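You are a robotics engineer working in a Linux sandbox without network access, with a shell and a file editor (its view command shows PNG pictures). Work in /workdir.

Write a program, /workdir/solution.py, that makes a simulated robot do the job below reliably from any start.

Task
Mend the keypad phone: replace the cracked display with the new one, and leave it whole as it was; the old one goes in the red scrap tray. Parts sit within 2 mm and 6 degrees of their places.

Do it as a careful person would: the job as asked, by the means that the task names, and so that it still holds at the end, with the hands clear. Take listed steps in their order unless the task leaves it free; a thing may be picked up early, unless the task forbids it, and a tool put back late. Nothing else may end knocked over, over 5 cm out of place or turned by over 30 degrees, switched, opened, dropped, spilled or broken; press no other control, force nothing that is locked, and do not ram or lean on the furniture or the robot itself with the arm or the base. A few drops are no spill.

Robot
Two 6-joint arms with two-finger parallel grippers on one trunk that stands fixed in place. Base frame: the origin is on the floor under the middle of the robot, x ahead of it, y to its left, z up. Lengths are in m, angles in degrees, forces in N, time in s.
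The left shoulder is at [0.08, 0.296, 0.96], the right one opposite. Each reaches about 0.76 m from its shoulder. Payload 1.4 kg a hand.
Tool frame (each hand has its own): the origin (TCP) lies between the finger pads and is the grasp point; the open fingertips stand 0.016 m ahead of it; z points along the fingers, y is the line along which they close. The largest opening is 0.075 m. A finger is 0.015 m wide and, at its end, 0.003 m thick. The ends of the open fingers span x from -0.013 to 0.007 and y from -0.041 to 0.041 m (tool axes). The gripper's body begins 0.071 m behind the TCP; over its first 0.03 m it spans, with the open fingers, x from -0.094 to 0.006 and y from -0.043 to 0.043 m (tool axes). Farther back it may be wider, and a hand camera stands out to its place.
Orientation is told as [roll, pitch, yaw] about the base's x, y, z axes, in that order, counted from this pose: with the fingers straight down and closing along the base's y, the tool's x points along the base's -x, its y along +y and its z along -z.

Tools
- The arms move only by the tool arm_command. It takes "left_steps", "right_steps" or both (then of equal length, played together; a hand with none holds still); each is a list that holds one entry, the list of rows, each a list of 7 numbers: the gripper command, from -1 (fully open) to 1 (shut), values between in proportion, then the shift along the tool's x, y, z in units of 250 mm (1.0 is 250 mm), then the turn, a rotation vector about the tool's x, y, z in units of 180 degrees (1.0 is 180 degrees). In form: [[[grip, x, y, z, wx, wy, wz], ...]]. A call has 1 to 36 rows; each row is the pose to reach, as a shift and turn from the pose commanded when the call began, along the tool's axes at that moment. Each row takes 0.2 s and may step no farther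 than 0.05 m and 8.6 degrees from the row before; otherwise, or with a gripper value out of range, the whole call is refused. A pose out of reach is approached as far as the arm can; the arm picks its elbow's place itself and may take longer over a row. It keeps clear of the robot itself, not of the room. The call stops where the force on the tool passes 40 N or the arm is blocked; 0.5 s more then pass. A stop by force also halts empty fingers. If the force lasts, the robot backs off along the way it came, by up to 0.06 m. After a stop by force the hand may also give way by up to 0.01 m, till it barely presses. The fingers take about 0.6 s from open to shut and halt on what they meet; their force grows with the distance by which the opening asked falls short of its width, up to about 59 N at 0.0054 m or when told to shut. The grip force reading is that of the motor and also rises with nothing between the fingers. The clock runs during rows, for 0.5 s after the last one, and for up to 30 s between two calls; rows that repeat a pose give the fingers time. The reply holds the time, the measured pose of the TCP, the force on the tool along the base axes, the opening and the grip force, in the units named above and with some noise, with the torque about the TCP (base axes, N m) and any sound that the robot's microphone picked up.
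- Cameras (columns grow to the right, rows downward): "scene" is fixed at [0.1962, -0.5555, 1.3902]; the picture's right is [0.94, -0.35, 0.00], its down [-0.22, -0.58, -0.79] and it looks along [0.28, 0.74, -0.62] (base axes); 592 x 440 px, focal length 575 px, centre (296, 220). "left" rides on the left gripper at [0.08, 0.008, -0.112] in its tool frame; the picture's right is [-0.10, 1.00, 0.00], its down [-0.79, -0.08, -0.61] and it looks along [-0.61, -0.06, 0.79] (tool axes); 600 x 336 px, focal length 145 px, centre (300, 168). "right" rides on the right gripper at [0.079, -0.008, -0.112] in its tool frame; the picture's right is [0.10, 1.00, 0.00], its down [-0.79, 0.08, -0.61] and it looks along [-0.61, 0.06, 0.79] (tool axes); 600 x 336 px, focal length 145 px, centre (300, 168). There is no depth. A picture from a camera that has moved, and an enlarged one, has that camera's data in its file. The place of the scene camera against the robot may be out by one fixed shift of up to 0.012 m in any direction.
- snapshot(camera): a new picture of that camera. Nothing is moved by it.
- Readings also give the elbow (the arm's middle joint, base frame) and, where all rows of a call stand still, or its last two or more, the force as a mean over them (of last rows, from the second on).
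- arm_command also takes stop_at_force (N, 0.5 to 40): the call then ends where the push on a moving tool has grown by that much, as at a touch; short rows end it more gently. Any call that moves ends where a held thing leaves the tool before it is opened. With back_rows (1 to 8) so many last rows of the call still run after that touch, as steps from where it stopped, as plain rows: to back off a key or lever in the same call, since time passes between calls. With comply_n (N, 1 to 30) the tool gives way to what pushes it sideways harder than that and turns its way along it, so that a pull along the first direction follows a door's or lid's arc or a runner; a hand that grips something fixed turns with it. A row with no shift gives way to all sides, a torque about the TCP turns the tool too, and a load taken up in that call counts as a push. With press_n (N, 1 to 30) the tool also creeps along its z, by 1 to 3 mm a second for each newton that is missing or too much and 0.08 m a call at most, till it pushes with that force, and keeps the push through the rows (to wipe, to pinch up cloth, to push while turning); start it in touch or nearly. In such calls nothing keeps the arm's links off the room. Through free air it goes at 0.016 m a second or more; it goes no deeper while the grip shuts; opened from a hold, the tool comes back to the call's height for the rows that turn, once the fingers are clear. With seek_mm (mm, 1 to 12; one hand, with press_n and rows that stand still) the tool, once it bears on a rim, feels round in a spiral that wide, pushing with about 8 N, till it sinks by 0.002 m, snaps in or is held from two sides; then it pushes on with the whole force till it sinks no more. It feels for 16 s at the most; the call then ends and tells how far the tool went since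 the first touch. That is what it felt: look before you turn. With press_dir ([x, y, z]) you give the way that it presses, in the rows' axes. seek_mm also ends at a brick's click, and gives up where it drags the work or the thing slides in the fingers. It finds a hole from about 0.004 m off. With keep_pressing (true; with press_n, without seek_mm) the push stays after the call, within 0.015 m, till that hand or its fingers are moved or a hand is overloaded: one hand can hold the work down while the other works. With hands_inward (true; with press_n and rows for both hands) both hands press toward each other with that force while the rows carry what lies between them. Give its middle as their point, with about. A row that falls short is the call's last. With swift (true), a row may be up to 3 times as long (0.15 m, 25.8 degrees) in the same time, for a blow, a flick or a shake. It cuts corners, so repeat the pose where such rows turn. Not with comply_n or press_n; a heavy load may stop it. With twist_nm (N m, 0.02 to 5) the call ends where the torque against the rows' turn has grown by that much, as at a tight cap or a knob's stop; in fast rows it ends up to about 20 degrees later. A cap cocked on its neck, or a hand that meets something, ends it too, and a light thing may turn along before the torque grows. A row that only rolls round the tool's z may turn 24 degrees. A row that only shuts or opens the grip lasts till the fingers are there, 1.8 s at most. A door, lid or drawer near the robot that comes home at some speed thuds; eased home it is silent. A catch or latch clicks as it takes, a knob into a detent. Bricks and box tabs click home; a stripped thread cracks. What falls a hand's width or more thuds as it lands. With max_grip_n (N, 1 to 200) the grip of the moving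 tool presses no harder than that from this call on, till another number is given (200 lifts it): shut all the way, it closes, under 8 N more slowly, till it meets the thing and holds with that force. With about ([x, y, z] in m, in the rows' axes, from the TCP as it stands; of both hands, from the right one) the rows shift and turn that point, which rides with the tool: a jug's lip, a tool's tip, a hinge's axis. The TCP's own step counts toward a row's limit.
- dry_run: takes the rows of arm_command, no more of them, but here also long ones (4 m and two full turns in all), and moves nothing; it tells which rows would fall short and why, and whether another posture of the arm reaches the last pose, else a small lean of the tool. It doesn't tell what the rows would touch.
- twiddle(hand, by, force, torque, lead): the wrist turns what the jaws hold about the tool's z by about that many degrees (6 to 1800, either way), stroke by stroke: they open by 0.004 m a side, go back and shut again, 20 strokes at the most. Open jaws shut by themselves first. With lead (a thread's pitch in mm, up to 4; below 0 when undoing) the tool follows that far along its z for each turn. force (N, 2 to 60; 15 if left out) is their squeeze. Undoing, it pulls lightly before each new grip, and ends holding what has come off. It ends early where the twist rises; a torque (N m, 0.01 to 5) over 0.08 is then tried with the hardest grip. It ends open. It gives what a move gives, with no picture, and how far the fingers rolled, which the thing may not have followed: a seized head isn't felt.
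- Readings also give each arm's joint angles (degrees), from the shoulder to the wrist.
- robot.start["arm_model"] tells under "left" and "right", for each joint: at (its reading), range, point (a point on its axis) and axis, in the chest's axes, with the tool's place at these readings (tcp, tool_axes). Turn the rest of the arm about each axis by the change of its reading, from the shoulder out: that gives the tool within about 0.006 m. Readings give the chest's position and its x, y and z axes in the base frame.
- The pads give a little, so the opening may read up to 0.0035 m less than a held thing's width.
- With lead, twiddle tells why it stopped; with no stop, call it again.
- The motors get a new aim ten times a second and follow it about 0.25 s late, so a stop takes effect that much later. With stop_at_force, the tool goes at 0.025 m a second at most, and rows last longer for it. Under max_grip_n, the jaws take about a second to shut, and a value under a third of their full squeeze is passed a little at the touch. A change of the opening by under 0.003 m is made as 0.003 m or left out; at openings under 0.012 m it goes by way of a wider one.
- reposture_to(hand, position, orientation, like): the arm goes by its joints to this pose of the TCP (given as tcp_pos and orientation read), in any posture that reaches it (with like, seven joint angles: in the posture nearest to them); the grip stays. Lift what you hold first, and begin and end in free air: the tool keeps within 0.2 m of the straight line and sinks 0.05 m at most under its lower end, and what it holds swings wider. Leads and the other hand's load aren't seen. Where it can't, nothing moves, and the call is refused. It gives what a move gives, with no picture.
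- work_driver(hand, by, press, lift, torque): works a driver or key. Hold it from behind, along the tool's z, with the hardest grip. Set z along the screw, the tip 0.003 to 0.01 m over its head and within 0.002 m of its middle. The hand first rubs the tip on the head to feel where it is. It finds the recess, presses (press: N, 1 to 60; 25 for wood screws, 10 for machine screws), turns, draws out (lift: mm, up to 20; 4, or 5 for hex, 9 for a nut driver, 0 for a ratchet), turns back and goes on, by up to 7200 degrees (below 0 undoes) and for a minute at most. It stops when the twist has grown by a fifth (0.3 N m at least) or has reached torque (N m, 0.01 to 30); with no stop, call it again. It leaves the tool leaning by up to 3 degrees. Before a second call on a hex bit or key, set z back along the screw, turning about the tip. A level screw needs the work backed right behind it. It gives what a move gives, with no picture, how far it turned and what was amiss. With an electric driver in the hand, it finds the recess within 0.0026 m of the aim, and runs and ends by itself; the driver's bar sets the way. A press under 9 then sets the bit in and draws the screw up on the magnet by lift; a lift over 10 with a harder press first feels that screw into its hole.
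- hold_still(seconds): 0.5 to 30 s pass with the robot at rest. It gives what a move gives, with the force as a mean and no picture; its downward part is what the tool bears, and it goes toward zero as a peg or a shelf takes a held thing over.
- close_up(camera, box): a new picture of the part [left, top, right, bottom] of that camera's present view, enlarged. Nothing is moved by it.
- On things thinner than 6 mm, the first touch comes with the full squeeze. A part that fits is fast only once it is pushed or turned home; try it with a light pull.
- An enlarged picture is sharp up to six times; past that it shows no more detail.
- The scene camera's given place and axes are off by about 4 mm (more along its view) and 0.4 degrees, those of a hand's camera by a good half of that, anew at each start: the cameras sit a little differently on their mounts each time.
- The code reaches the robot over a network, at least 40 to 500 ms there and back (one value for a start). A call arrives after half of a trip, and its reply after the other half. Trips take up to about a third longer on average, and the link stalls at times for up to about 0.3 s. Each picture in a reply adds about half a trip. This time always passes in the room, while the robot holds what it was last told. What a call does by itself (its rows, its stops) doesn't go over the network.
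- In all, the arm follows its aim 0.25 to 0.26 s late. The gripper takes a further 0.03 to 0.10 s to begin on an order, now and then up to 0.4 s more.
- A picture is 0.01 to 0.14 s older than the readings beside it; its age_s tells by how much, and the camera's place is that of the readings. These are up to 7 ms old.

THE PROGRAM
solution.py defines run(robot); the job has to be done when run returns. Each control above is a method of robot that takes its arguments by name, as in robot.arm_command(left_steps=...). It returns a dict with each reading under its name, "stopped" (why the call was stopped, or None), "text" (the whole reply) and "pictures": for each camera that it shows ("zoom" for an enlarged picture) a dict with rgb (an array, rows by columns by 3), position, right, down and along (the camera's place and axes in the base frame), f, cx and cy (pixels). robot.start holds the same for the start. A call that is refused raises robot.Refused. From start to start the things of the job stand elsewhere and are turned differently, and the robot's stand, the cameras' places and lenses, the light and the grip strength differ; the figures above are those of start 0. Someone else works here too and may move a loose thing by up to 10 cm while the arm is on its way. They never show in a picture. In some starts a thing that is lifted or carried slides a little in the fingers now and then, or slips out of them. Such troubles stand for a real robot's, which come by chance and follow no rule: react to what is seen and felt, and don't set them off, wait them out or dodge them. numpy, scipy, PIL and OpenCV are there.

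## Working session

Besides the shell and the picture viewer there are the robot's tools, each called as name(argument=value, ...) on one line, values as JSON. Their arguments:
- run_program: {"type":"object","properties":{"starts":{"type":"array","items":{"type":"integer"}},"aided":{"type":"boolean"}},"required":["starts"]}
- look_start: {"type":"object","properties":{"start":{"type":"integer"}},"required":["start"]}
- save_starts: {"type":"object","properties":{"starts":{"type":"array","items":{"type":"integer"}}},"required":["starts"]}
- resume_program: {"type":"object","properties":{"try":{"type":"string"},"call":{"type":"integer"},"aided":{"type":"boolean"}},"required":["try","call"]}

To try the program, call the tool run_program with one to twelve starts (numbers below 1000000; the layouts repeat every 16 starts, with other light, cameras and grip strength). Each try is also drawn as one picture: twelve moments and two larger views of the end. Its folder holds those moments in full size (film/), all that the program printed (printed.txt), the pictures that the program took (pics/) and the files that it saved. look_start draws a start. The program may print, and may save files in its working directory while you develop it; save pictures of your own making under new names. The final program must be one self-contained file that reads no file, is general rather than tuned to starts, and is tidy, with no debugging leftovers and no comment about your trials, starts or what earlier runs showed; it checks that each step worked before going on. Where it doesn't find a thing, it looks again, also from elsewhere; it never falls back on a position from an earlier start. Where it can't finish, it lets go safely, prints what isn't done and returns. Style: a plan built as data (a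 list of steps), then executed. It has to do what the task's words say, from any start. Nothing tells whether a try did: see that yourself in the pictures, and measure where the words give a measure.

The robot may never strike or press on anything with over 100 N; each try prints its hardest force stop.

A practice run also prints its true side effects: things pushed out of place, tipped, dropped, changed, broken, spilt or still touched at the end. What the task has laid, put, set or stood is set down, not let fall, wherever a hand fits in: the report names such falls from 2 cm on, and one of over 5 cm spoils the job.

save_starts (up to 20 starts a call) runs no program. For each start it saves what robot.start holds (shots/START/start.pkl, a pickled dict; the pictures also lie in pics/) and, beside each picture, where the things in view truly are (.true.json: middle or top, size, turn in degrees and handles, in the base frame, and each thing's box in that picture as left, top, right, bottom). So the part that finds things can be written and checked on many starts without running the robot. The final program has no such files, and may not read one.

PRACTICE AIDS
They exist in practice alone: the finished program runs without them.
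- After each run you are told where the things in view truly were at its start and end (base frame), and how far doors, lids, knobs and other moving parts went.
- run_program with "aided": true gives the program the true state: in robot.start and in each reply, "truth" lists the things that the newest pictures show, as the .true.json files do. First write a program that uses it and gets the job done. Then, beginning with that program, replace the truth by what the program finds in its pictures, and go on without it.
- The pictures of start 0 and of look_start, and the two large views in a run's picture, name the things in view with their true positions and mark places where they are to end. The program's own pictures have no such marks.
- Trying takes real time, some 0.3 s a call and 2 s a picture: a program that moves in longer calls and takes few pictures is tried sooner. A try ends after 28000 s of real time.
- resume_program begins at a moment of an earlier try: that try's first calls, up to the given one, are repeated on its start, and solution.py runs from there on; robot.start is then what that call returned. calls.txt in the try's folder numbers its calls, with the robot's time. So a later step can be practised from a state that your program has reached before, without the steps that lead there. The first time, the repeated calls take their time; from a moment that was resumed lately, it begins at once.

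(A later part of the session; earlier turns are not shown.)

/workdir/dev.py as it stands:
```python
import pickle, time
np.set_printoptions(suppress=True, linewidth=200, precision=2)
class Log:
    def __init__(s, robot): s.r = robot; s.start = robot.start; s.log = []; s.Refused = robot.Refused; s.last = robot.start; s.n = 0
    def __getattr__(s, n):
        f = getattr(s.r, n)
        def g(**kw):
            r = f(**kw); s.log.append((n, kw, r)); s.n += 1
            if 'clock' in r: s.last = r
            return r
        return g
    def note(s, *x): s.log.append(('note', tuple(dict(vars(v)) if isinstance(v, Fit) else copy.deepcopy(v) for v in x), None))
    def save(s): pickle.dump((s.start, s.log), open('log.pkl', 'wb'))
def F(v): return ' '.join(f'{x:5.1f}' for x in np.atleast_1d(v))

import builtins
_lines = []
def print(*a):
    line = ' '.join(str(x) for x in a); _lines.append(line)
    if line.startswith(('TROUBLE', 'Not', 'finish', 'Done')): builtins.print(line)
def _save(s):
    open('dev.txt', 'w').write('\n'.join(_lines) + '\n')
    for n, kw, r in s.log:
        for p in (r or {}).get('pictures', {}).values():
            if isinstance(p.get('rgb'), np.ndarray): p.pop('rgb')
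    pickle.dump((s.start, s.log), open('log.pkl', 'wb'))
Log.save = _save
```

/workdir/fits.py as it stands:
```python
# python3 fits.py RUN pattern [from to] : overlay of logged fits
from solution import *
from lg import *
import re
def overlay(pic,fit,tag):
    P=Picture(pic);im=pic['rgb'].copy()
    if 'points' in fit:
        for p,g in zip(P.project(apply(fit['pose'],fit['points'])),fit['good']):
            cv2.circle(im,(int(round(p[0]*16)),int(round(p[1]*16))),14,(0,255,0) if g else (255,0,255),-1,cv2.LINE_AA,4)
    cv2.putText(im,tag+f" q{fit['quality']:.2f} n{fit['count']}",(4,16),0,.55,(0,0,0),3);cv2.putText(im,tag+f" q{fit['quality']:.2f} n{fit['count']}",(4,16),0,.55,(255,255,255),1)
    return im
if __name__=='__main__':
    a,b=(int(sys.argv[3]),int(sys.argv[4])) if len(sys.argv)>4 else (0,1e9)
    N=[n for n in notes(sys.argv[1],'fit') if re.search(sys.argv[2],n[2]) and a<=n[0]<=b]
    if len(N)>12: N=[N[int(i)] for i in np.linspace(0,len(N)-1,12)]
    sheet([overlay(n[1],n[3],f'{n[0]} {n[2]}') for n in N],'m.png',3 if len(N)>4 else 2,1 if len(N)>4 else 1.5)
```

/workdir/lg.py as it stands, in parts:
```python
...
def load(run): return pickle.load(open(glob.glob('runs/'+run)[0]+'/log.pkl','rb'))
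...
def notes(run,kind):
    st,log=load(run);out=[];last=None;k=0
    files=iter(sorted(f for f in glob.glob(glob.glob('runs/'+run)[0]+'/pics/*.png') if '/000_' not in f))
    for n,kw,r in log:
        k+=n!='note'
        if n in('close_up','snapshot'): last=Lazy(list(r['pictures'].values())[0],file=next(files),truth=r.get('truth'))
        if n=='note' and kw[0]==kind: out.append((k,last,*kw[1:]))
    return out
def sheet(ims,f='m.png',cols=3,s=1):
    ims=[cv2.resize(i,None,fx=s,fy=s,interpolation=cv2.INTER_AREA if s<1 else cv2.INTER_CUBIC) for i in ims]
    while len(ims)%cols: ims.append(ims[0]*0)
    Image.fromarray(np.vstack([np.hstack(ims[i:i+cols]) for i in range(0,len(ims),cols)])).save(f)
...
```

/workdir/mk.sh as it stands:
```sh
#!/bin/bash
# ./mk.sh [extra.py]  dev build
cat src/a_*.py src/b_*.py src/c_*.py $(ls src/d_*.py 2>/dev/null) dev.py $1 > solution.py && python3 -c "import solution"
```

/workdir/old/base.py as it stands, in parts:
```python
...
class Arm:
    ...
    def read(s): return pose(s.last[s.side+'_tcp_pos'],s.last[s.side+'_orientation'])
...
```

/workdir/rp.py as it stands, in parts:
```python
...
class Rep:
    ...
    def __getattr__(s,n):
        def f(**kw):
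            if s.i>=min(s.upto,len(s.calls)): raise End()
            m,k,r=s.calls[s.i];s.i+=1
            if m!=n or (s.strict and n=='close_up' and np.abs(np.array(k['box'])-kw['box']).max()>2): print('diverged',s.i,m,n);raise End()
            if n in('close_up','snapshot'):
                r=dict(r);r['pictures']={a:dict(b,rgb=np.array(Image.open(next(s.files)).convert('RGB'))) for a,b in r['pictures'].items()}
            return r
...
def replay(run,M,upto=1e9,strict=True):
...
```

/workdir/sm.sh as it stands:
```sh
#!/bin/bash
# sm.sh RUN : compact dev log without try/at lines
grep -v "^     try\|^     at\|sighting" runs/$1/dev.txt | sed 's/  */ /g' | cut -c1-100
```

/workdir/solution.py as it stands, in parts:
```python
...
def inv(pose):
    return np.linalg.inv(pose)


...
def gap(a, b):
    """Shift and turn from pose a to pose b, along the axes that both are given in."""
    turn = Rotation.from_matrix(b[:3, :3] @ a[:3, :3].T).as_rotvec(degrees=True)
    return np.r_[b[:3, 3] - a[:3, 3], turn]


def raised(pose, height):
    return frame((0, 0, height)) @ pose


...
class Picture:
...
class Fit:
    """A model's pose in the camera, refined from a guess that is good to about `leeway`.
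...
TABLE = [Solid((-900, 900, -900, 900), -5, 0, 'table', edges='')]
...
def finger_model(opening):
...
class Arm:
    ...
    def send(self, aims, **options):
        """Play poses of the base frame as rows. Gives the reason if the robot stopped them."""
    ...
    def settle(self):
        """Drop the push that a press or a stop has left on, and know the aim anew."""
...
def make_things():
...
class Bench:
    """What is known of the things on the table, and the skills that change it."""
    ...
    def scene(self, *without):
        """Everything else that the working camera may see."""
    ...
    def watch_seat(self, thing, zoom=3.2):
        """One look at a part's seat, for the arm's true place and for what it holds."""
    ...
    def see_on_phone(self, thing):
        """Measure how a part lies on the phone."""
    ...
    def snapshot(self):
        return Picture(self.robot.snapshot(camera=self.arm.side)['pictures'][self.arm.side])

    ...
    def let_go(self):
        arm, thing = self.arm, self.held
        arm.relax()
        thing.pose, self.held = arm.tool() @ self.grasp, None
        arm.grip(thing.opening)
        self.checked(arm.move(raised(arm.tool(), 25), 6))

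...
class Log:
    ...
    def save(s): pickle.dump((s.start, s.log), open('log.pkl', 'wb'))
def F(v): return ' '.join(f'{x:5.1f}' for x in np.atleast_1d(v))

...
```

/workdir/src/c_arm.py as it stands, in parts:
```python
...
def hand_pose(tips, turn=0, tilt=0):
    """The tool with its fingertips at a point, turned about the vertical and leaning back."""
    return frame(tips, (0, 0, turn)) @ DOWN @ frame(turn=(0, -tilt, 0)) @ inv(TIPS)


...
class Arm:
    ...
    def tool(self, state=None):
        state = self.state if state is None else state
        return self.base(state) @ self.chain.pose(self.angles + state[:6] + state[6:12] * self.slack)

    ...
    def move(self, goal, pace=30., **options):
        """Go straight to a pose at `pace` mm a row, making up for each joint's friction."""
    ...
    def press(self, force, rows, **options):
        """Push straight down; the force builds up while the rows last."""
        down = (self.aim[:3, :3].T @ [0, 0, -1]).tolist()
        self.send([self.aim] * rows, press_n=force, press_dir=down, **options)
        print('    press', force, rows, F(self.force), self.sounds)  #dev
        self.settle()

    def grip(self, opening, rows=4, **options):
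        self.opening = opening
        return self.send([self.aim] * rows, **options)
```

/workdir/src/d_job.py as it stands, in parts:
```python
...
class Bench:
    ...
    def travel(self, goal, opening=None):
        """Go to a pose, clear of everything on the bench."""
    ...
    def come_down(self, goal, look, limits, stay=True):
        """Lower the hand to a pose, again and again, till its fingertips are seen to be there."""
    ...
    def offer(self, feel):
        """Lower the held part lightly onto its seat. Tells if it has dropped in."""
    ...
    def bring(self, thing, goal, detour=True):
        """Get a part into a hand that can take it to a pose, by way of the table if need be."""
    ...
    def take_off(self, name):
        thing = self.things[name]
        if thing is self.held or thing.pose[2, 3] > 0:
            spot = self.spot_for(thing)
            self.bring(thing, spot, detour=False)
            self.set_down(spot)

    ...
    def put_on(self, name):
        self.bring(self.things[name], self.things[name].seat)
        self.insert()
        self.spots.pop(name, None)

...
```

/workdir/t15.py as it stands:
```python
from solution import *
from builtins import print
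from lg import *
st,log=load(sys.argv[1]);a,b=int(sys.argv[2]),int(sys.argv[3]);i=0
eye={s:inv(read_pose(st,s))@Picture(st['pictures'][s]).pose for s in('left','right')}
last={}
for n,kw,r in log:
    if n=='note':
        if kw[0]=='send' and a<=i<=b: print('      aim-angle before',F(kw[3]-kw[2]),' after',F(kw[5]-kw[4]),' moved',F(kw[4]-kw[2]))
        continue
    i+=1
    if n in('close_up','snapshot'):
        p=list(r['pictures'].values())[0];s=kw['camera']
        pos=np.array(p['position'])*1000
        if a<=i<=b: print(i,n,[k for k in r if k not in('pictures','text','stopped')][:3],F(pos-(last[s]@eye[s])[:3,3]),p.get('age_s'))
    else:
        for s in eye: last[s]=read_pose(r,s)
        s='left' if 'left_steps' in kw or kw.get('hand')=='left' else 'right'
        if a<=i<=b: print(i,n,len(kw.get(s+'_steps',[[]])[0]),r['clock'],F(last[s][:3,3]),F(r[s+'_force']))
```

```bash
cd /workdir && sed -n '/put_on cover/,$p' runs/032_start88/dev.txt | sed 's/  */ /g' | grep -v " try\| at " | head -40; python3 fits.py 032_start88 "held|jig" 372 384
```

```text
put_on cover 327 456.9 52
 carry cover left 0.0 0.0 0.0 0.0
 grip 51.2 -0.0 1.4 -0.1 0.2 0.0 -0.2
 pull -2.2 16 
 held -0.0 -0.1 0.5 -0.0 -0.0 0.2 0.97
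 offered -0.0 0.3 0.9 -0.1 0.4 -0.2 0.85 0.95 7.6
 press 22 22 -3.8 0.6 21.5 
 pressed 0.1 0.3 1.4 -0.1 0.7 -0.2 slip 0.0 0.0 0.3 0.0 0.2 0.0
 offered 0.7 0.3 0.6 -0.0 0.1 -0.0 0.92 0.94 5.7
 press 30 22 -7.3 2.8 29.3 
 pressed 0.3 0.3 1.0 -0.3 0.5 -0.0 slip 0.0 0.0 0.1 -0.0 -0.3 -0.0
 offered 0.6 1.0 3.0 -0.2 0.1 -0.0 0.92 0.93 6.5
 offered 0.1 0.2 0.8 -0.1 0.2 0.0 0.93 0.96 4.7
 press 30 22 -7.2 1.8 29.2 
 pressed -0.1 0.3 1.4 -0.2 0.5 -0.1 slip -0.0 -0.0 0.1 -0.0 -0.9 -0.1
 offered 0.2 -0.3 0.9 -0.1 0.1 -0.0 0.92 0.95 5.9
 press 30 22 -7.6 1.8 29.4 
 pressed -0.1 -0.5 1.3 0.4 1.1 0.1 slip -0.0 0.0 0.1 0.0 -1.2 -0.0
 press 8 3 2.6 -4.0 9.8 
 offered 0.5 0.1 1.6 0.5 0.1 -0.1 0.91 0.93 0.5
 press 30 22 -6.8 2.1 27.9 
 pressed 0.3 0.2 1.5 0.3 0.8 -0.1 slip 0.0 -0.0 -0.0 -0.0 -0.1 0.0
 offered 0.2 0.7 3.0 -0.1 0.1 0.0 0.89 0.94 7.7
 offered 0.2 0.9 3.0 0.1 0.1 -0.0 0.89 0.97 7.1
TROUBLE 427 the cover would not go into its seat
put_on cover 427 605.1 70
 offered -0.0 0.2 1.2 0.1 -0.0 0.0 0.93 0.95 6.1
 press 22 22 -6.4 2.9 22.8 
 pressed -0.4 0.1 1.9 0.4 0.7 -0.2 slip -0.2 0.0 0.1 0.0 -0.1 -0.0
 offered 0.9 1.1 3.1 0.1 -0.0 0.1 0.82 0.94 8.0
 offered 0.5 0.3 1.0 -0.2 0.3 -0.0 0.92 0.94 6.4
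 press 30 22 -7.4 1.2 29.7 
 pressed 0.3 0.3 1.4 -0.3 0.7 -0.0 slip -0.0 0.0 -0.0 -0.0 -0.5 -0.0
 offered 0.5 0.2 1.0 -0.2 0.0 -0.1 0.92 0.93 5.7
 press 30 22 -5.8 2.8 28.9 
 pressed -0.2 0.3 1.9 -0.1 1.2 -0.3 slip -0.3 0.0 0.2 0.0 -0.1 -0.0
 offered 0.1 0.2 1.2 0.0 0.0 0.1 0.91 0.96 6.8
 press 30 22 -7.3 1.4 29.2 
 pressed -0.5 0.3 1.8 -0.4 0.5 0.0 slip -0.1 0.0 0.1 0.0 -0.3 -0.0
 press 8 3 2.8 -1.5 11.1 
```

```bash
cd /workdir && ./sm.sh 032_start88 | sed -n '/put_on new/,/put_on cover/p' | grep -v "carry\|pull\|grip"; ./sm.sh 032_start88 | sed -n '/take_off cover/,/take_off keypad/p' | grep "grip\|pull"; python3 fits.py 032_start88 "held|on phone" 325 362
```

```text
put_on new display 242 338.9 43
 held -0.4 -0.1 0.1 -0.1 0.6 0.2 0.97
 offered 0.6 0.4 0.0 0.1 -0.1 -0.0 0.86 0.95 6.8
 on phone -0.3 -0.2 0.5 -0.0 0.2 0.0 0.95
put_on retainer 270 380.7 46
 held 0.4 -0.1 -0.2 -0.0 -0.2 0.1 0.92
 offered -0.1 0.6 0.9 -0.1 0.3 0.0 0.77 0.96 6.9
 press 22 22 -7.8 1.5 22.0 snap
 pressed -0.3 0.1 0.1 0.1 0.5 0.1 slip 0.1 -0.1 0.4 -0.0 -0.7 0.0
put_on keypad 301 423.8 49
 held 0.3 -0.1 -0.1 -0.1 -0.1 0.1 0.78
 offered 0.1 0.7 0.2 0.1 -0.4 0.1 0.89 0.81 6.5
 on phone -0.8 0.3 1.0 0.1 -0.0 0.1 0.83
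put_on cover 327 456.9 52
 grip 51.2 0.3 -0.3 -1.1 0.2 -0.3 -0.1
 pull -10.3 31 pop
```

View /workdir/m.png

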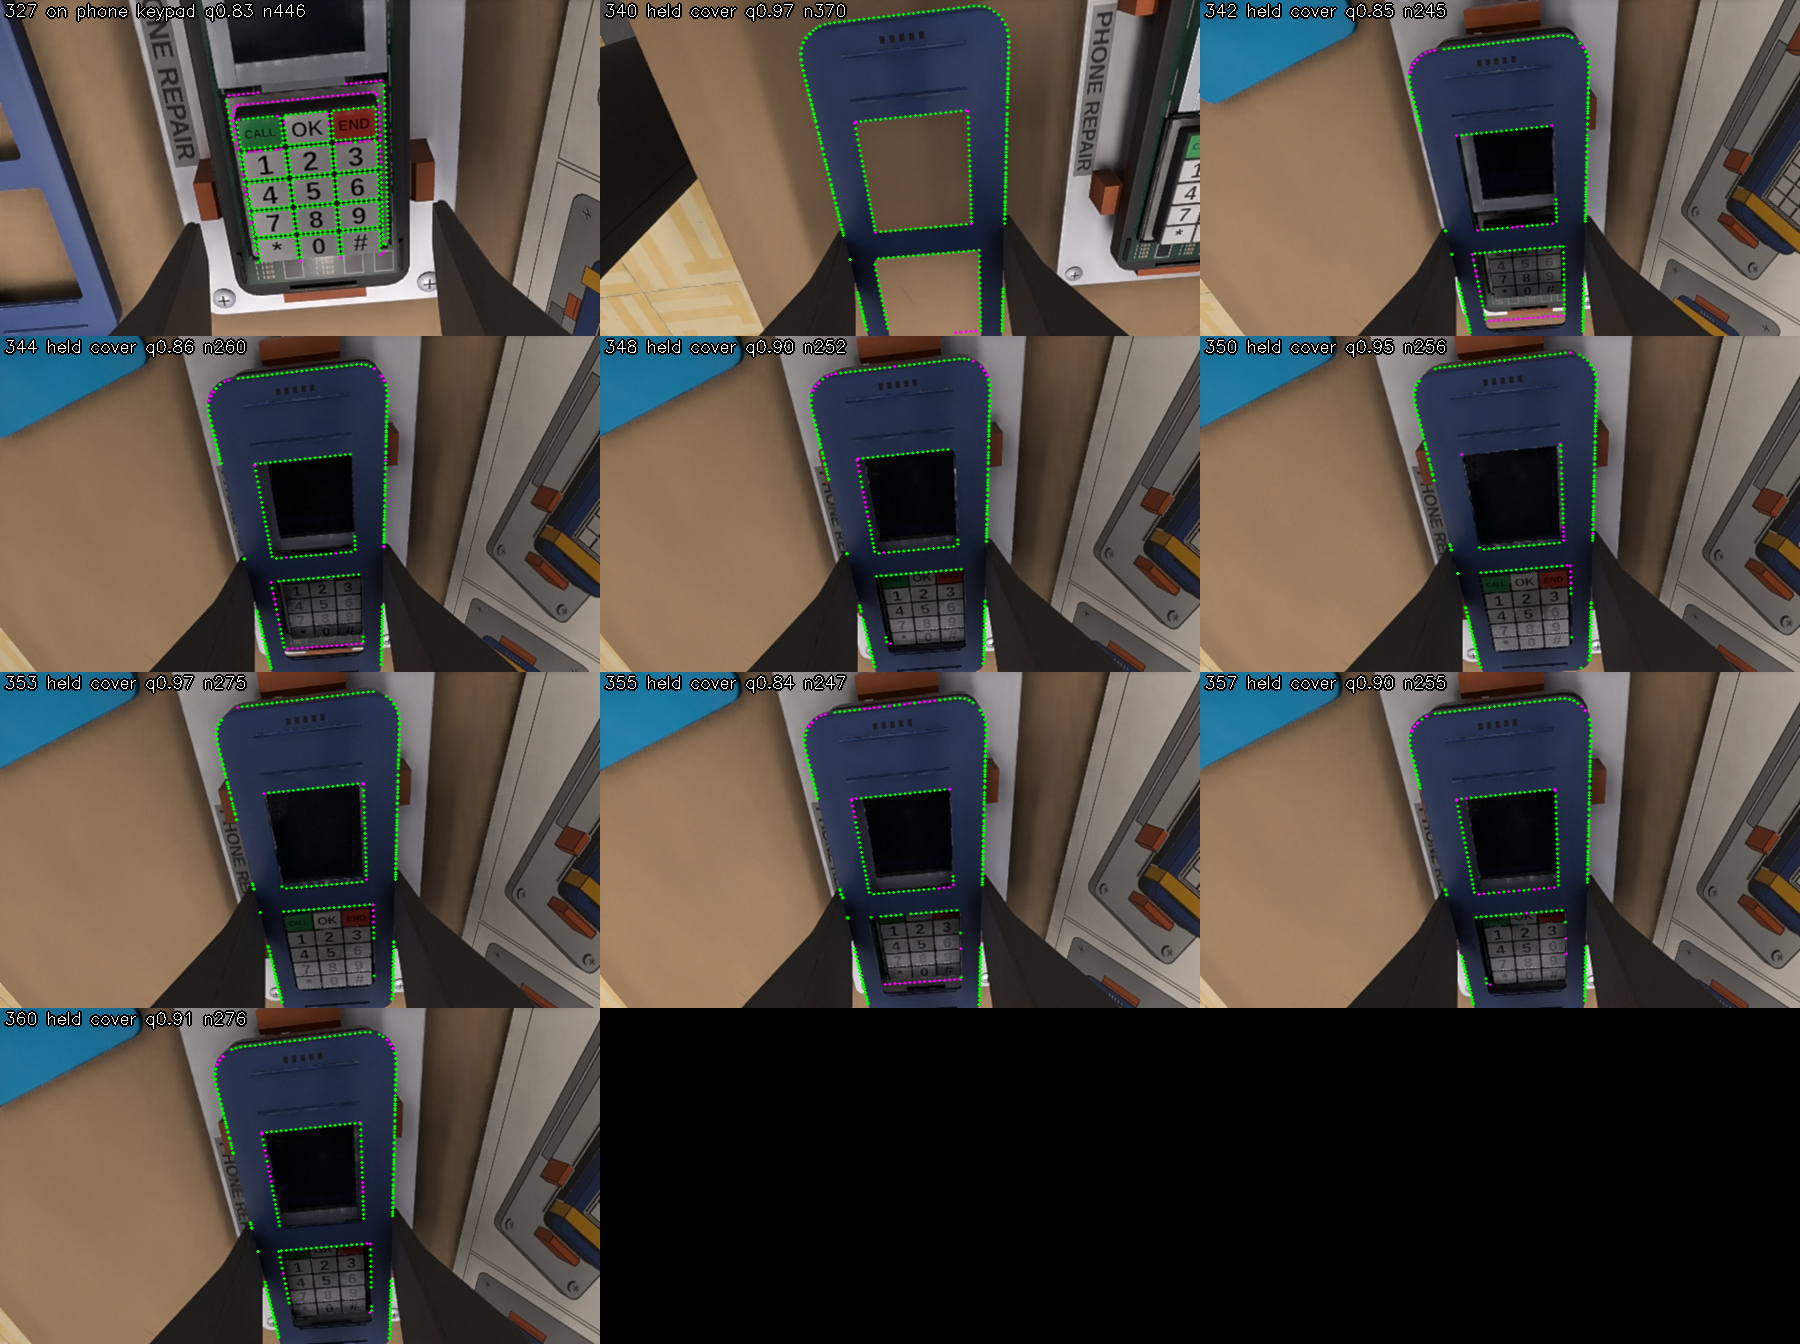

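```bash
cd /workdir && cat > t19.py <<'E'
import glob,re,sys
for f in sorted(glob.glob('runs/'+sys.argv[1]+'/dev.txt')):
    P={};cur=None
    for l in open(f):
        w=l.split()
        if l.startswith(('take_off','put_on')): cur=w[1][:3];mode=w[0]
        elif l.startswith(('scrap','make','find')): cur=None
        elif cur and w[0]=='pull' and mode=='take_off' and 'pop' in l: P.setdefault(cur,[]).append(f'{w[1]}/{w[2]}')
        elif cur and w[0]=='press' and len(P.get(cur,[]))<4: P.setdefault(cur,[]).append(w[1]+('S' if 'snap' in l else '-'))
    print(f[5:17],' | '.join(k+' '+' '.join(v) for k,v in P.items()))
E
python3 t19.py '0[23][1279]*'; python3 t15.py 032_start88 349 360 | cut -c1-150
```

```text
029_start48/ top -2.1/16 | bot -3.9/16 | cov -8.5/26 | ret -8.3/26 | new 6- 6- 6- 6-
029_start52/ top -5.1/16 | bot -1.8/16 | cov -7.7/26 | ret -5.8/21 20- 20- 20- | new 6- 6- 6- 6- | key 6- 6- 6- 6-
029_start53/ top -4.1/16 | bot -3.8/16 | cov -7.4/26 | ret -8.3/26 | new 6- 6- 6- 6-
029_start60/ 
029_start61/ top -6.5/21 | bot -4.5/16 | cov -3.9/16 | ret -2.7/11 | new 6- 6- 6- 6-
029_start65/ top -6.8/21 | bot -2.7/16 | cov -7.1/21 | ret -7.8/21 | new 6- 6- 6- 6-
029_start67/ top -5.1/21 | bot -2.1/16 | cov -9.4/26 | ret -12.0/36 | new 6- 6- 6- 6-
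029_start75/ top -4.0/16 | bot -3.9/16 | cov -8.6/21 | ret -4.1/16 | new 6- 6- 6- 6-
031_start80/ top -4.4/16 22S | bot -2.6/16 22S | cov -8.4/26 22S | ret -2.7/16 22S
031_start81/ top -4.4/16 | bot -4.4/16 | cov -7.2/21 | ret -7.7/21 22S
031_start83/ top -4.7/16 22S | bot -6.7/21 22S | cov -8.3/26 22S | ret -6.1/21 22S
032_start84/ top -4.2/16 | bot -3.1/21 | cov -5.7/21 | ret -4.2/21
032_start85/ top -2.4/16 | bot -3.8/21 22S | cov -1.3/11 22S | ret -9.8/26 22S
032_start88/ top -5.9/16 | bot -2.0/16 | cov -10.3/31 22- 30- 30- | ret -6.0/16 22S
032_start91/ top -7.0/21 22S | bot -5.3/21 22S | cov -9.4/26 22S | ret -5.8/21 22S
032_start92/ top -4.5/21 | bot -6.1/26 | cov -8.6/31 22S | ret -2.3/11 22S
032_start93/ top -2.2/21 22S | bot -3.9/16 22S | cov -10.3/31 22S | ret -6.3/21 22S
032_start97/ top -3.4/16 22S | bot -4.7/16 22S | cov -7.0/21 22S | ret -7.7/21 22S
032_start98/ top -4.6/16 22S | bot -3.2/11 | cov -6.9/21 22S | ret -6.9/21 22S
349 arm_command 6 485.6 449.6  90.2 784.5  -0.1  -0.7   7.6
      aim-angle before   0.0   0.5   0.9  -1.4   0.2  -0.1  after   0.0   1.5   1.1  -2.4   0.0  -0.1  moved   0.0   0.6   0.9  -1.8   0.2   0.0
350 close_up ['2.60 times; it has an f, cx and cy of its own']  -1.8   0.8   0.5 0.036
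351 arm_command 22 491.2 449.7  90.1 782.8  -3.8   0.6  21.5
      aim-angle before   0.0   1.5   1.1  -2.4   0.0  -0.1  after  -0.0   1.3   1.1  -2.1  -0.1  -0.2  moved   0.0   0.2   0.0  -0.2   0.1   0.1
352 reposture_to 0 492.1 449.2  89.4 785.6   2.6  -1.1   0.4
353 close_up ['2.60 times; it has an f, cx and cy of its own']  -1.4   2.3  -0.3 0.045
354 arm_command 4 494.2 447.5  92.1 795.3   0.3   1.3  -1.8
      aim-angle before  -0.1   0.2  -0.1  -0.4  -0.0   0.0  after  -0.3  -1.5  -0.0   0.1  -0.6  -0.1  moved  -0.3  -1.2  -0.0   1.5  -0.4   0.1
355 close_up ['2.60 times; it has an f, cx and cy of its own']  -1.7   0.7  -0.3 0.02
356 arm_command 4 496.2 448.5  91.0 791.0   1.9  -1.1   1.2
      aim-angle before  -0.3  -1.5  -0.0   0.1  -0.6  -0.1  after  -0.2   0.8   0.3  -0.7  -0.4  -0.3  moved  -0.0   0.4   0.3  -0.9  -0.2  -0.0
357 close_up ['2.60 times; it has an f, cx and cy of its own']  -2.0   0.6   0.0 0.018
358 arm_command 3 498.1 450.4  92.2 797.3   2.6  -2.7  -2.0
      aim-angle before  -0.2   0.8   0.3  -0.7  -0.4  -0.3  after  -0.1  -1.3  -0.5   0.7   0.3  -0.3  moved  -0.1  -0.3  -0.9   1.1   0.4  -0.0
359 arm_command 4 499.5 449.8  89.9 792.4  -0.6  -0.3   1.0
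      aim-angle before  -0.1  -1.3  -0.5   0.7   0.3  -0.3  after   0.1   0.7   0.7  -0.9   0.3  -0.2  moved   0.3   0.5   0.2  -0.7   0.0  -0.1
360 close_up ['2.60 times; it has an f, cx and cy of its own']  -1.7   0.8   0.2 0.016
```

```bash
cd /workdir && cat > rs.py <<'E'
# python3 rs.py RUN CALL x.py : state after call CALL -> solution.py with resumed(robot)
import sys,importlib.util,pickle,base64,zlib,subprocess,glob,numpy as np
from rp import *
run,call,x=sys.argv[1],int(sys.argv[2]),sys.argv[3]
sp=importlib.util.spec_from_file_location('old',glob.glob('runs/'+run)[0]+'/solution.py');M=importlib.util.module_from_spec(sp);sp.loader.exec_module(M)
b=replay(run,M,call);print('replayed',b.robot.n)
st=dict(b.robot.start);st['pictures']={k:dict(v,rgb=np.zeros_like(v['rgb'])) for k,v in st['pictures'].items()}
S=dict(start=st,arms=[{k:v for k,v in vars(a).items() if k not in('robot','chain','lens')} for a in b.arms],arm=b.arms.index(b.arm),
 things={n:(t.pose,t.seated) for n,t in b.things.items()},held=b.held and b.held.name,grasp=b.grasp,spots=b.spots,blocked=b.blocked)
open('_x.py','w').write('import base64,zlib\nSTATE=%r\n'%base64.b64encode(zlib.compress(pickle.dumps(S))).decode()+'''
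def resumed(robot):
    S=pickle.loads(zlib.decompress(base64.b64decode(STATE)));robot=Log(robot);robot.start=robot.last=S['start'];b=Bench(robot)
    for a,d in zip(b.arms,S['arms']): vars(a).update(d)
    b.arm=b.arms[S['arm']]
    for n,(p,s) in S['things'].items(): b.things[n].pose=b.things[n].seat if s else p
    b.held=S['held'] and b.things[S['held']];b.grasp=S['grasp'];b.spots=S['spots'];b.blocked=S['blocked']
    return robot,b
'''+open(x).read())
subprocess.run(['./mk.sh','_x.py'])
E
cat > x3.py <<'E'
def run(robot):
    robot, b = resumed(robot)
    def truth():
        t = robot.snapshot(camera='scene').get('truth') or []
        t += robot.snapshot(camera=b.arm.side).get('truth') or []
        print({d['name']: (d.get('middle'), d.get('turn')) for d in t if any(k in d['name'] for k in ('cover', 'keypad', 'retainer', 'new'))})
    try:
        arm = b.arm; thing = b.held; truth(); arm.sounds = ''
        arm.send([arm.aim] * 22, press_n=30, press_dir=(arm.aim[:3, :3].T @ [0, 0, -1]).tolist(), keep_pressing=True); print(F(arm.force), arm.sounds); truth()
        b.watch_seat(thing); print(F(gap(thing.seat, thing.pose)))
        arm.settle()
        for k in range(12):
            r = arm.send([raised(arm.aim, -4), raised(arm.aim, -8)]); print(k, F(arm.force), arm.sounds, r)
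            if r or arm.sounds: break
        truth(); arm.settle(); b.let_go(); b.see_on_phone(thing); truth()
        robot.close_up(camera='scene', box=[200, 100, 400, 250])
    finally: robot.save()
E
python3 rs.py 032_start88 350 x3.py; python3 -c "
import json;print(json.load(open('shots/0/pics/000_scene.true.json'))if 0 else open(__import__('glob').glob('shots/0/pics/*scene.true.json')[0]).read()[:400])"
```

```text
replayed 350
{"time_s": 0.0, "things": [{"name": "new display", "centre": [0.478, 0.289, 0.755], "size": [0.038, 0.033, 0.005], "yaw": -99.0, "tilt": 0, "foot_top_z": [0.753, 0.758], "box": [265, 192, 286, 207]}, {"name": "keypad", "centre": [0.5, 0.11, 0.775], "size": [0.046, 0.038, 0.009], "yaw": -90.0, "tilt": 0, "foot_top_z": [0.77, 0.78], "box": [309, 235, 338, 255]}, {"name": "keypad phone body", "centre
```

resume_program(try="032_start88", call=350, aided=true)

```text
start 88: the program ran to its end; ended at 513 s after 29 calls; force stops 0; side effects: none; picture: runs/034_start88/film.png
truly, at the start (base frame, m): new display middle [0.344, 0.187, 0.755], turned -70.0 degrees; keypad middle [0.45, 0.06, 0.775], turned -90.0 degrees; keypad phone body middle [0.45, 0.085, 0.766], turned -90.0 degrees; blue front cover middle [0.45, 0.085, 0.774], turned -90.0 degrees; yellow guard middle [0.45, 0.138, 0.773], turned -90.0 degrees; yellow guard middle [0.45, 0.032, 0.773], turned -90.0 degrees; cracked display middle [0.45, 0.109, 0.771], turned -90.0 degrees; red scrap tray inside top [0.47, -0.215, 0.744], turned -90.0 degrees; display rest board middle [0.344, 0.187, 0.746], turned -74.0 degrees; phone repair leaflet middle [0.618, 0.11, 0.873], turned -94.0 degrees; red scrap tray middle [0.47, -0.215, 0.751], turned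 -90.0 degrees
truly, at the end (base frame, m): new display middle [0.45, 0.109, 0.771], turned -90.0 degrees; keypad middle [0.45, 0.06, 0.775], turned -90.0 degrees; keypad phone body middle [0.45, 0.085, 0.766], turned -90.0 degrees; steel retainer middle [0.45, 0.105, 0.772], turned -90.0 degrees; blue front cover middle [0.45, 0.085, 0.775], turned -90.0 degrees; yellow guard middle [0.45, 0.254, 0.747], turned -90.0 degrees; yellow guard middle [0.468, 0.226, 0.747], turned -88.0 degrees; cracked display middle [0.471, -0.216, 0.746], turned -90.0 degrees; red scrap tray inside top [0.47, -0.215, 0.744], turned -90.0 degrees; phone repair leaflet middle [0.618, 0.11, 0.873], turned -94.0 degrees; display rest board middle [0.344, 0.187, 0.746], turned -74.0 degrees; aluminium plunger middle [0.346, -0.541, 0.781], turned -90.0 degrees; aluminium plunger middle [0.402, -0.541, 0.781], turned -90.0 degrees; aluminium plunger middle [0.346, -0.593, 0.781], turned -90.0 degrees; red scrap tray middle [0.47, -0.215, 0.751], turned -90.0 degrees; green cartridge middle [0.458, -0.541, 0.789], turned -90.0 degrees
```

```bash
cd /workdir; grep -v "^{" runs/034_start88/dev.txt; python3 - <<'E'
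from lg import *
st,log=load('034_start88')
for n,kw,r in log:
    if n=='snapshot' and kw['camera']!='scene': print([(d['name'][:6],d['centre'],d['yaw'],d['tilt'],d['foot_top_z']) for d in r['truth'] if any(k in d['name'] for k in('cover','keypad','ret'))])
E
ls runs/034_start88/pics
```

```text
 -6.8   3.8  29.2 
  0.2   0.5   0.1  -0.0   0.3  -0.2
0  -1.6   1.0   2.6  None
1  -1.5   0.1   5.2  None
2  -1.4  -0.4   8.9  None
3  -2.1   0.5  12.1  None
4  -3.0   0.5  14.8  None
5  -4.4   2.8  16.5  None
6  -5.0   2.2  21.6  None
7  -7.1   2.5  22.6  None
8  -8.0   3.5  26.6  None
9  -7.5   1.6  27.7  None
10  -7.3   3.1  30.4  None
11  -8.5   2.2  32.6  None
   on phone  -1.6  -0.2   4.4  -0.3   1.8   0.2 0.75
[('keypad', [0.45, 0.06, 0.775], -90.0, 0, [0.77, 0.78]), ('keypad', [0.45, 0.085, 0.766], -90.0, 0, [0.76, 0.773]), ('steel ', [0.45, 0.105, 0.772], -90.0, 0, [0.769, 0.775]), ('blue f', [0.45, 0.085, 0.775], -90.0, 0, [0.77, 0.779])]
[('keypad', [0.45, 0.06, 0.775], -90.0, 0, [0.77, 0.78]), ('keypad', [0.45, 0.085, 0.766], -90.0, 0, [0.76, 0.773]), ('steel ', [0.45, 0.105, 0.772], -90.0, 0, [0.769, 0.775]), ('blue f', [0.45, 0.085, 0.775], -90.0, 0, [0.77, 0.779])]
[('keypad', [0.45, 0.06, 0.775], -90.0, 0, [0.77, 0.78]), ('keypad', [0.45, 0.085, 0.766], -90.0, 0, [0.76, 0.773]), ('steel ', [0.45, 0.105, 0.772], -90.0, 0, [0.769, 0.775]), ('blue f', [0.45, 0.085, 0.775], -90.0, 1, [0.769, 0.78])]
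[('keypad', [0.45, 0.06, 0.775], -90.0, 0, [0.77, 0.78]), ('keypad', [0.45, 0.085, 0.766], -90.0, 0, [0.76, 0.773]), ('steel ', [0.45, 0.105, 0.772], -90.0, 0, [0.769, 0.775]), ('blue f', [0.45, 0.085, 0.775], -90.0, 0, [0.77, 0.779])]
394_zoom.json
394_zoom.png
395_scene.json
395_scene.png
396_left.json
396_left.png
398_scene.json
398_scene.png
399_left.json
399_left.png
400_zoom.json
400_zoom.png
414_scene.json
414_scene.png
415_left.json
415_left.png
420_zoom.json
420_zoom.png
421_scene.json
421_scene.png
422_left.json
422_left.png
423_zoom.json
423_zoom.png
```

```bash
cd /workdir && python3 - <<'E'
from lg import *
import glob
a=np.array(Image.open('runs/034_start88/pics/420_zoom.png').convert('RGB'));b=np.array(Image.open('runs/034_start88/pics/423_zoom.png').convert('RGB'))
N=notes('032_start88','fit')
c=[n for n in N if n[0]==327][0][1]['rgb']
d=[n for n in N if 100<n[0]<125 and n[2]=='jig'][-1][1]['rgb'];print([n[0] for n in N if 100<n[0]<125])
sheet([a,cv2.resize(b,(600,336)),c,d],'m.png',2,1.5)
E
```

```text
[104, 107, 109, 112, 117, 118, 118, 120]
```

View /workdir/m.png

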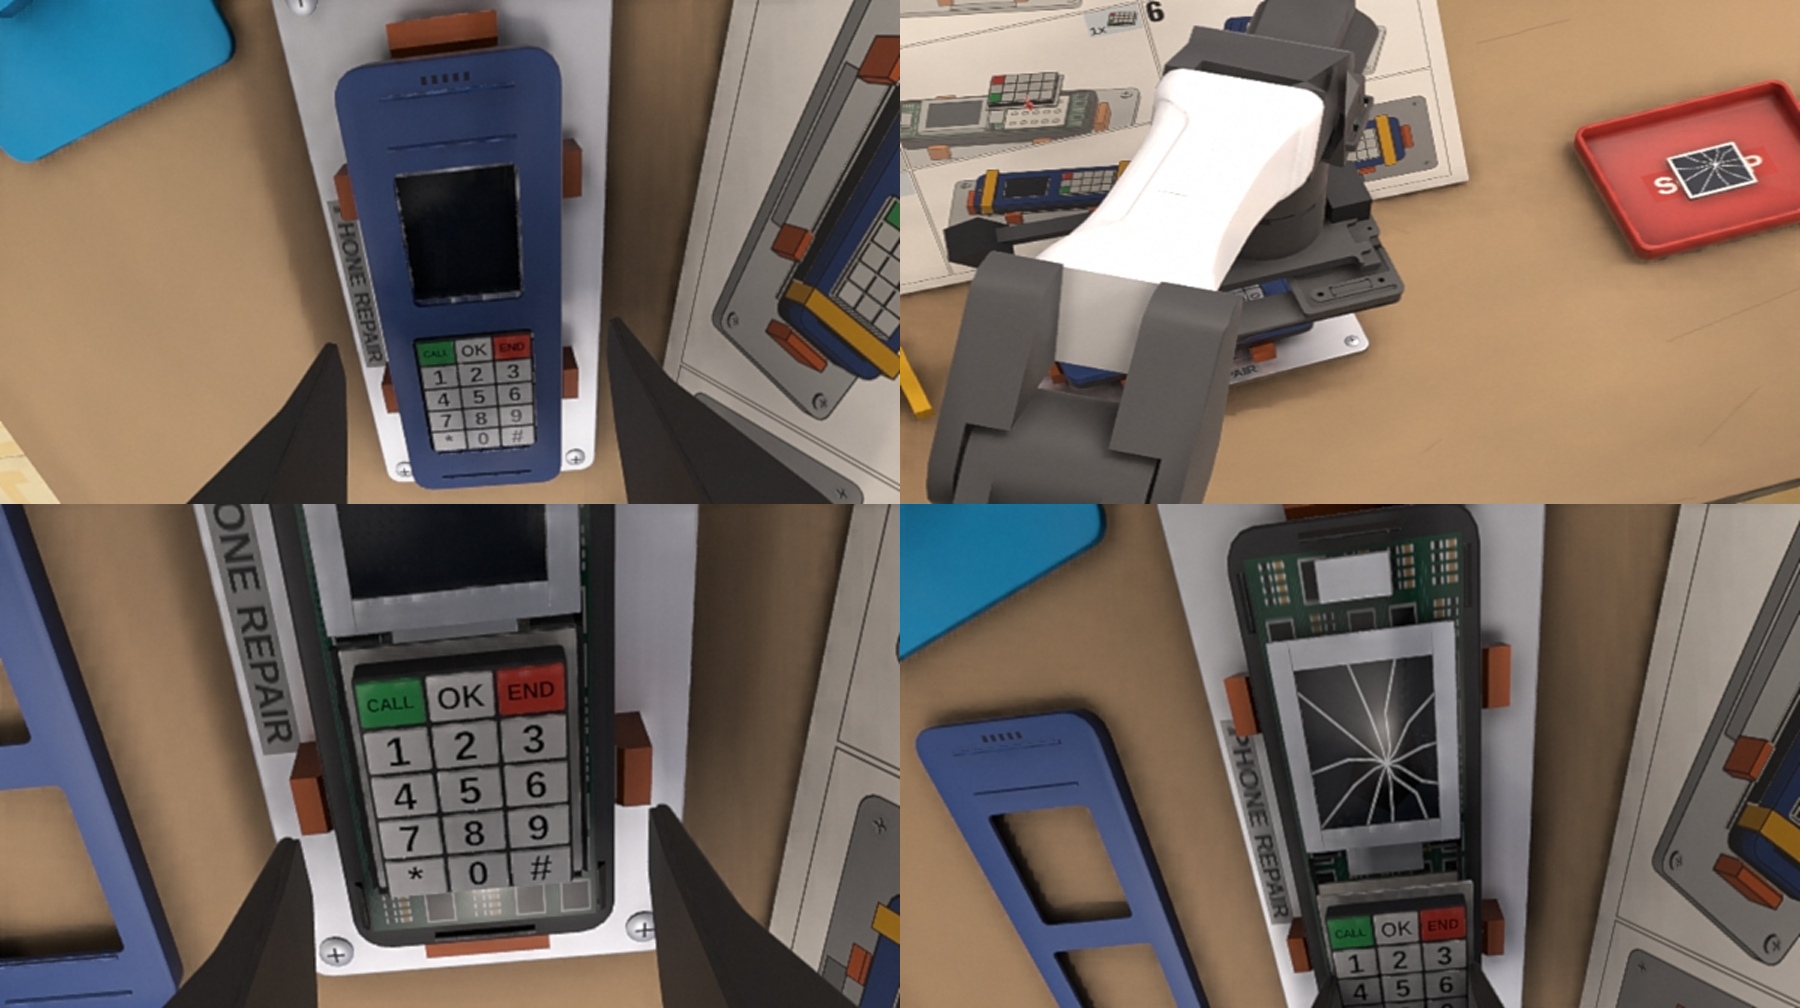

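```bash
cd /workdir && cat > x3.py <<'E'
def run(robot):
    robot, b = resumed(robot)
    def truth():
        t = robot.snapshot(camera=b.arm.side).get('truth') or []
        print([(d['name'][:6],d['centre'],d['yaw'],d['tilt'],d['foot_top_z']) for d in t if any(k in d['name'] for k in('cover',))])
    try:
        arm = b.arm; thing = b.held; arm.sounds = ''
        b.let_go(); thing.pose = thing.seat; arm.grip(0, max_grip_n=20)
        for x in (-2, -53, 56, -2):
            goal = hand_pose((x, 0, 39.2), 0)
            arm.move(raised(goal, 10), 10); b.watch_seat(thing)
            b.come_down(lambda: raised(goal, 2), lambda: b.watch_seat(thing), (1.5, 1.5, 2, 2, 2, 2), stay=False)
            arm.send([raised(arm.aim, -d) for d in np.arange(3, 19, 3)])
            arm.press(30, 22); arm.move(raised(arm.tool(), 15), 6); truth()
            if arm.sounds: return
        for n in ('cover', 'keypad'): b.take_off(n)
        for n in ('keypad', 'cover'): b.put_on(n)
    except Trouble as t: print('TROUBLE', t)
    finally: robot.save()
E
python3 rs.py 032_start88 350 x3.py
```

```text
replayed 350
```

resume_program(try="032_start88", call=350, aided=true)

```text
start 88: the program ran to its end; ended at 710 s after 158 calls; force stops 0; side effects: none; picture: runs/035_start88/film.png
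truly, at the start (base frame, m): new display middle [0.344, 0.187, 0.755], turned -70.0 degrees; keypad middle [0.45, 0.06, 0.775], turned -90.0 degrees; keypad phone body middle [0.45, 0.085, 0.766], turned -90.0 degrees; blue front cover middle [0.45, 0.085, 0.774], turned -90.0 degrees; yellow guard middle [0.45, 0.138, 0.773], turned -90.0 degrees; yellow guard middle [0.45, 0.032, 0.773], turned -90.0 degrees; cracked display middle [0.45, 0.109, 0.771], turned -90.0 degrees; red scrap tray inside top [0.47, -0.215, 0.744], turned -90.0 degrees; display rest board middle [0.344, 0.187, 0.746], turned -74.0 degrees; phone repair leaflet middle [0.618, 0.11, 0.873], turned -94.0 degrees; red scrap tray middle [0.47, -0.215, 0.751], turned -90.0 degrees
truly, at the end (base frame, m): new display middle [0.45, 0.109, 0.771], turned -90.0 degrees; keypad middle [0.45, 0.06, 0.775], turned -90.0 degrees; keypad phone body middle [0.45, 0.085, 0.766], turned -90.0 degrees; steel retainer middle [0.45, 0.105, 0.772], turned -90.0 degrees; blue front cover middle [0.45, 0.085, 0.774], turned -90.0 degrees; yellow guard middle [0.45, 0.254, 0.747], turned -90.0 degrees; yellow guard middle [0.468, 0.226, 0.747], turned -88.0 degrees; cracked display middle [0.471, -0.216, 0.746], turned -90.0 degrees; red scrap tray inside top [0.47, -0.215, 0.744], turned -90.0 degrees; display rest board middle [0.344, 0.187, 0.746], turned -74.0 degrees; phone repair leaflet middle [0.618, 0.11, 0.873], turned -94.0 degrees; aluminium plunger middle [0.346, -0.541, 0.781], turned -90.0 degrees; aluminium plunger middle [0.402, -0.541, 0.781], turned -90.0 degrees; aluminium plunger middle [0.346, -0.593, 0.781], turned -90.0 degrees; red scrap tray middle [0.47, -0.215, 0.751], turned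 -90.0 degrees; green cartridge middle [0.458, -0.541, 0.789], turned -90.0 degrees
```

```bash
cd /workdir && ./sm.sh 035_start88 | head -50
```

```text
 press 30 22 -9.2 2.2 29.4 
[('blue f', [0.45, 0.085, 0.775], -90.0, 0, [0.77, 0.779])]
 press 30 22 -7.0 0.1 30.7 
[('blue f', [0.45, 0.086, 0.775], -90.0, 0, [0.77, 0.779])]
 press 30 22 -7.4 3.6 28.6 
[('blue f', [0.45, 0.085, 0.775], -90.0, 0, [0.77, 0.779])]
 press 30 22 -8.8 1.5 29.4 
[('blue f', [0.45, 0.085, 0.775], -90.0, 0, [0.77, 0.779])]
 carry cover left 0.0 0.0 0.0 0.0
 grip 51.2 1.0 0.3 0.7 0.0 -0.1 -0.1
 pull -2.4 21 
 held 0.3 -0.1 0.3 0.0 0.3 0.1 0.89
 held -0.5 0.1 0.6 0.0 0.2 -0.1 0.96
 down 0 -0.0 0.1 -1.1 0.1 0.0 -0.1 -0.8 -0.6 6.5
 spot keypad left 130.0 -120.0 0 6.4
 carry keypad left 0.0 0.0 0.0 1.7
 grip 33.0 -1.0 -0.2 -0.2 -0.3 0.2 0.2
 pull -1.2 16 
 held wide 0.71
 held -0.1 -0.1 0.3 0.1 -0.1 -0.0 0.71
 held 0.1 0.0 -0.3 0.0 0.4 -0.0 0.76
 down 0 -0.2 -0.3 0.5 -0.0 0.0 -0.0 -2.1 1.6 6.5
 carry keypad left 0.0 0.0 0.0 1.4
 grip 32.8 -0.1 -0.3 0.1 0.1 -0.1 -0.1
 pull -0.6 16 
 held 0.1 -0.1 -0.1 -0.1 -0.0 0.1 0.75
 offered 0.5 0.5 0.8 0.3 -0.1 -0.1 0.89 0.81 5.6
 on phone -0.6 0.2 1.1 0.0 0.1 -0.1 0.82
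 carry cover left 0.0 0.0 0.0 0.0
 grip 51.2 -0.5 -0.4 0.1 0.2 -0.0 -0.1
 pull -2.3 16 
 held -0.4 -0.1 0.2 0.0 0.4 0.1 0.93
 offered 0.1 0.3 0.8 -0.0 0.2 0.2 0.94 0.93 6.5
 press 22 22 -6.4 2.7 21.8 
 pressed -0.8 0.0 1.3 0.0 0.1 0.1 slip -0.2 0.0 0.2 0.0 -0.6 -0.0
 offered 0.6 0.3 0.7 -0.1 0.3 0.0 0.93 0.93 6.0
 press 30 22 -6.8 1.0 28.1 snap
 pressed 0.2 -0.1 -0.2 -0.0 0.5 -0.0 slip -0.1 0.0 0.7 -0.0 -1.2 -0.1
```

```bash
cd /workdir && cat > x3.py <<'E'
def run(robot):
    robot, b = resumed(robot)
    try:
        arm = b.arm; thing = b.held; arm.sounds = ''
        out = np.r_[(arm.aim[:2,3] - arm.chain.points[0,:2]), 0]; out /= np.linalg.norm(out)
        arm.send([raised(arm.aim, -d) for d in range(6, 50, 6)]); print(F(arm.force), arm.sounds)
        for k in range(16):
            r = arm.send([raised(arm.aim, -2.5), raised(arm.aim, -5)]); print(k, F(arm.force), arm.sounds, r)
            if r or arm.sounds: break
        b.watch_seat(thing); print(F(gap(thing.seat, thing.pose)))
    except Trouble as t: print('TROUBLE', t)
    finally: robot.save()
E
python3 rs.py 032_start88 350 x3.py
```

```text
replayed 350
```

resume_program(try="032_start88", call=350)

```text
start 88: the program ran to its end; ended at 499 s after 12 calls; force stops 1, the hardest at 41 N; side effects: kp cover is still touched; picture: runs/036_start88/film.png
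truly, at the start (base frame, m): new display middle [0.344, 0.187, 0.755], turned -70.0 degrees; keypad middle [0.45, 0.06, 0.775], turned -90.0 degrees; keypad phone body middle [0.45, 0.085, 0.766], turned -90.0 degrees; blue front cover middle [0.45, 0.085, 0.774], turned -90.0 degrees; yellow guard middle [0.45, 0.138, 0.773], turned -90.0 degrees; yellow guard middle [0.45, 0.032, 0.773], turned -90.0 degrees; cracked display middle [0.45, 0.109, 0.771], turned -90.0 degrees; red scrap tray inside top [0.47, -0.215, 0.744], turned -90.0 degrees; display rest board middle [0.344, 0.187, 0.746], turned -74.0 degrees; phone repair leaflet middle [0.618, 0.11, 0.873], turned -94.0 degrees; red scrap tray middle [0.47, -0.215, 0.751], turned -90.0 degrees
truly, at the end (base frame, m): new display middle [0.45, 0.109, 0.771], turned -90.0 degrees; keypad middle [0.45, 0.06, 0.775], turned -90.0 degrees; keypad phone body middle [0.45, 0.085, 0.766], turned -90.0 degrees; steel retainer middle [0.45, 0.105, 0.772], turned -90.0 degrees; blue front cover middle [0.451, 0.085, 0.778], turned -90.0 degrees; yellow guard middle [0.45, 0.254, 0.747], turned -90.0 degrees; yellow guard middle [0.468, 0.226, 0.747], turned -88.0 degrees; cracked display middle [0.471, -0.216, 0.746], turned -90.0 degrees; red scrap tray inside top [0.47, -0.215, 0.744], turned -90.0 degrees; display rest board middle [0.344, 0.187, 0.746], turned -74.0 degrees; phone repair leaflet middle [0.618, 0.11, 0.873], turned -94.0 degrees; aluminium plunger middle [0.346, -0.541, 0.781], turned -90.0 degrees; aluminium plunger middle [0.402, -0.541, 0.781], turned -90.0 degrees; red scrap tray middle [0.47, -0.215, 0.751], turned -90.0 degrees; aluminium plunger middle [0.346, -0.593, 0.781], turned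 -90.0 degrees; green cartridge middle [0.458, -0.541, 0.789], turned -90.0 degrees
```

```bash
cd /workdir && ./sm.sh 036_start88 | head -50
```

```text
 -3.5 2.2 22.6 
0 -5.6 1.8 24.5 None
1 -4.9 2.0 25.4 None
2 -7.1 3.1 28.4 None
3 -6.1 2.1 29.9 None
4 -7.1 2.4 30.0 None
5 -7.3 2.2 32.9 None
6 -8.3 4.0 33.5 None
7 -5.9 0.9 36.0 None
8 -8.9 2.9 37.8 None
 stopped: stopped in row 2 (left hand): the force on the tool passed its limit at 41 N (the readings
9 0.6 -1.2 1.8 stopped in row 2 (left hand): the force on the tool passed its limit at 41 N (the rea
 0.3 0.8 4.1 -0.4 1.4 -0.1
```

```bash
cd /workdir && cat > t20.py <<'E'
from solution import *
from builtins import print
from lg import *
T=make_things()
for d in sorted(glob.glob('runs/03[1256]*')):
    N=notes(d[5:],'fit')
    for k,n in enumerate(N):
        if n[2]=='on phone keypad' and (k+1==len(N) or 'keypad' not in N[k+1][2]+N[min(k+2,len(N)-1)][2]):
            s=n[5];P=Picture(n[1]);t=T['keypad']
            others=[(TABLE,s['view']),(finger_model(s['width']),inv(s['eye']))]+[(T[m].solids,s['view']@p) for m,p in s['poses'].items() if p is not None and m!='keypad']
            out=[]
            for lee in((2,2,.01,.01,.01,2),(2,2,2,2,2,2)):
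                f=Fit(P,t.solids,s['view']@t.seat,others,lee);out+=[F(gap(t.seat,inv(s['view'])@f.pose)),round(f.quality,2)]
            print(d[5:],n[0],*out)
E
python3 t20.py
```

```text
031_start80 344   0.0  -0.1   0.0   0.0   0.0  -0.1 0.85   0.1  -0.0   0.3   0.3   0.2  -0.2 0.83
031_start83 364  -0.1  -0.2   0.0  -0.0  -0.0   0.0 0.83  -0.4  -0.3   0.6  -0.6  -0.0  -0.1 0.8
032_start85 363  -0.3   0.3   0.0   0.0   0.0   0.2 0.83   0.0   0.5   0.8   1.2   0.2   0.0 0.84
032_start88 327  -0.2   0.3   0.0   0.0  -0.0   0.1 0.88  -0.5   0.3   0.5   0.2  -0.1   0.1 0.84
032_start91 396   0.1   0.3   0.0   0.0  -0.0   0.2 0.87  -0.2   0.3   0.6   0.1  -0.1   0.1 0.85
032_start92 416   0.2   0.2   0.0   0.0   0.0  -0.0 0.9   0.3   0.3   0.4   0.8   0.1  -0.1 0.9
032_start93 348   0.0  -0.0   0.0  -0.0   0.0  -0.1 0.83   0.3  -0.1   0.6  -0.6   0.2   0.0 0.81
032_start97 312   0.3   0.4   0.0   0.0  -0.0  -0.2 0.89  -0.0   0.6   0.8   1.1  -0.1   0.1 0.9
032_start98 306   0.3   0.3   0.0   0.0  -0.0   0.0 0.81  -0.2   0.3   0.9  -0.3   0.2  -0.1 0.82
035_start88 116  -0.7   0.9   0.0  -0.0   0.0  -0.1 0.21  -0.7   0.9   0.2  -0.1   0.0  -0.1 0.22
```

```bash
cd /workdir && cat > x3.py <<'E'
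def run(robot):
    robot, b = resumed(robot)
    try:
        arm = b.arm; thing = b.held; arm.sounds = ''
        def once():
            b.bring(thing, thing.seat)
            b.travel(raised(thing.seat @ inv(b.grasp), 23)); b.watch_seat(thing); arm.sounds = ''
            for force in (22, 30, 30):
                if b.offer(False): arm.press(force, 22)
                if arm.sounds: b.let_go(); thing.pose = thing.seat; return
        for k in range(5):
            print('CYCLE', k)
            b.take_off('cover')
            if k == 2: b.take_off('keypad'); b.put_on('keypad')
            once()
    except Trouble as t: print('TROUBLE', t)
    finally: robot.save()
E
python3 rs.py 032_start88 350 x3.py
```

```text
replayed 350
```

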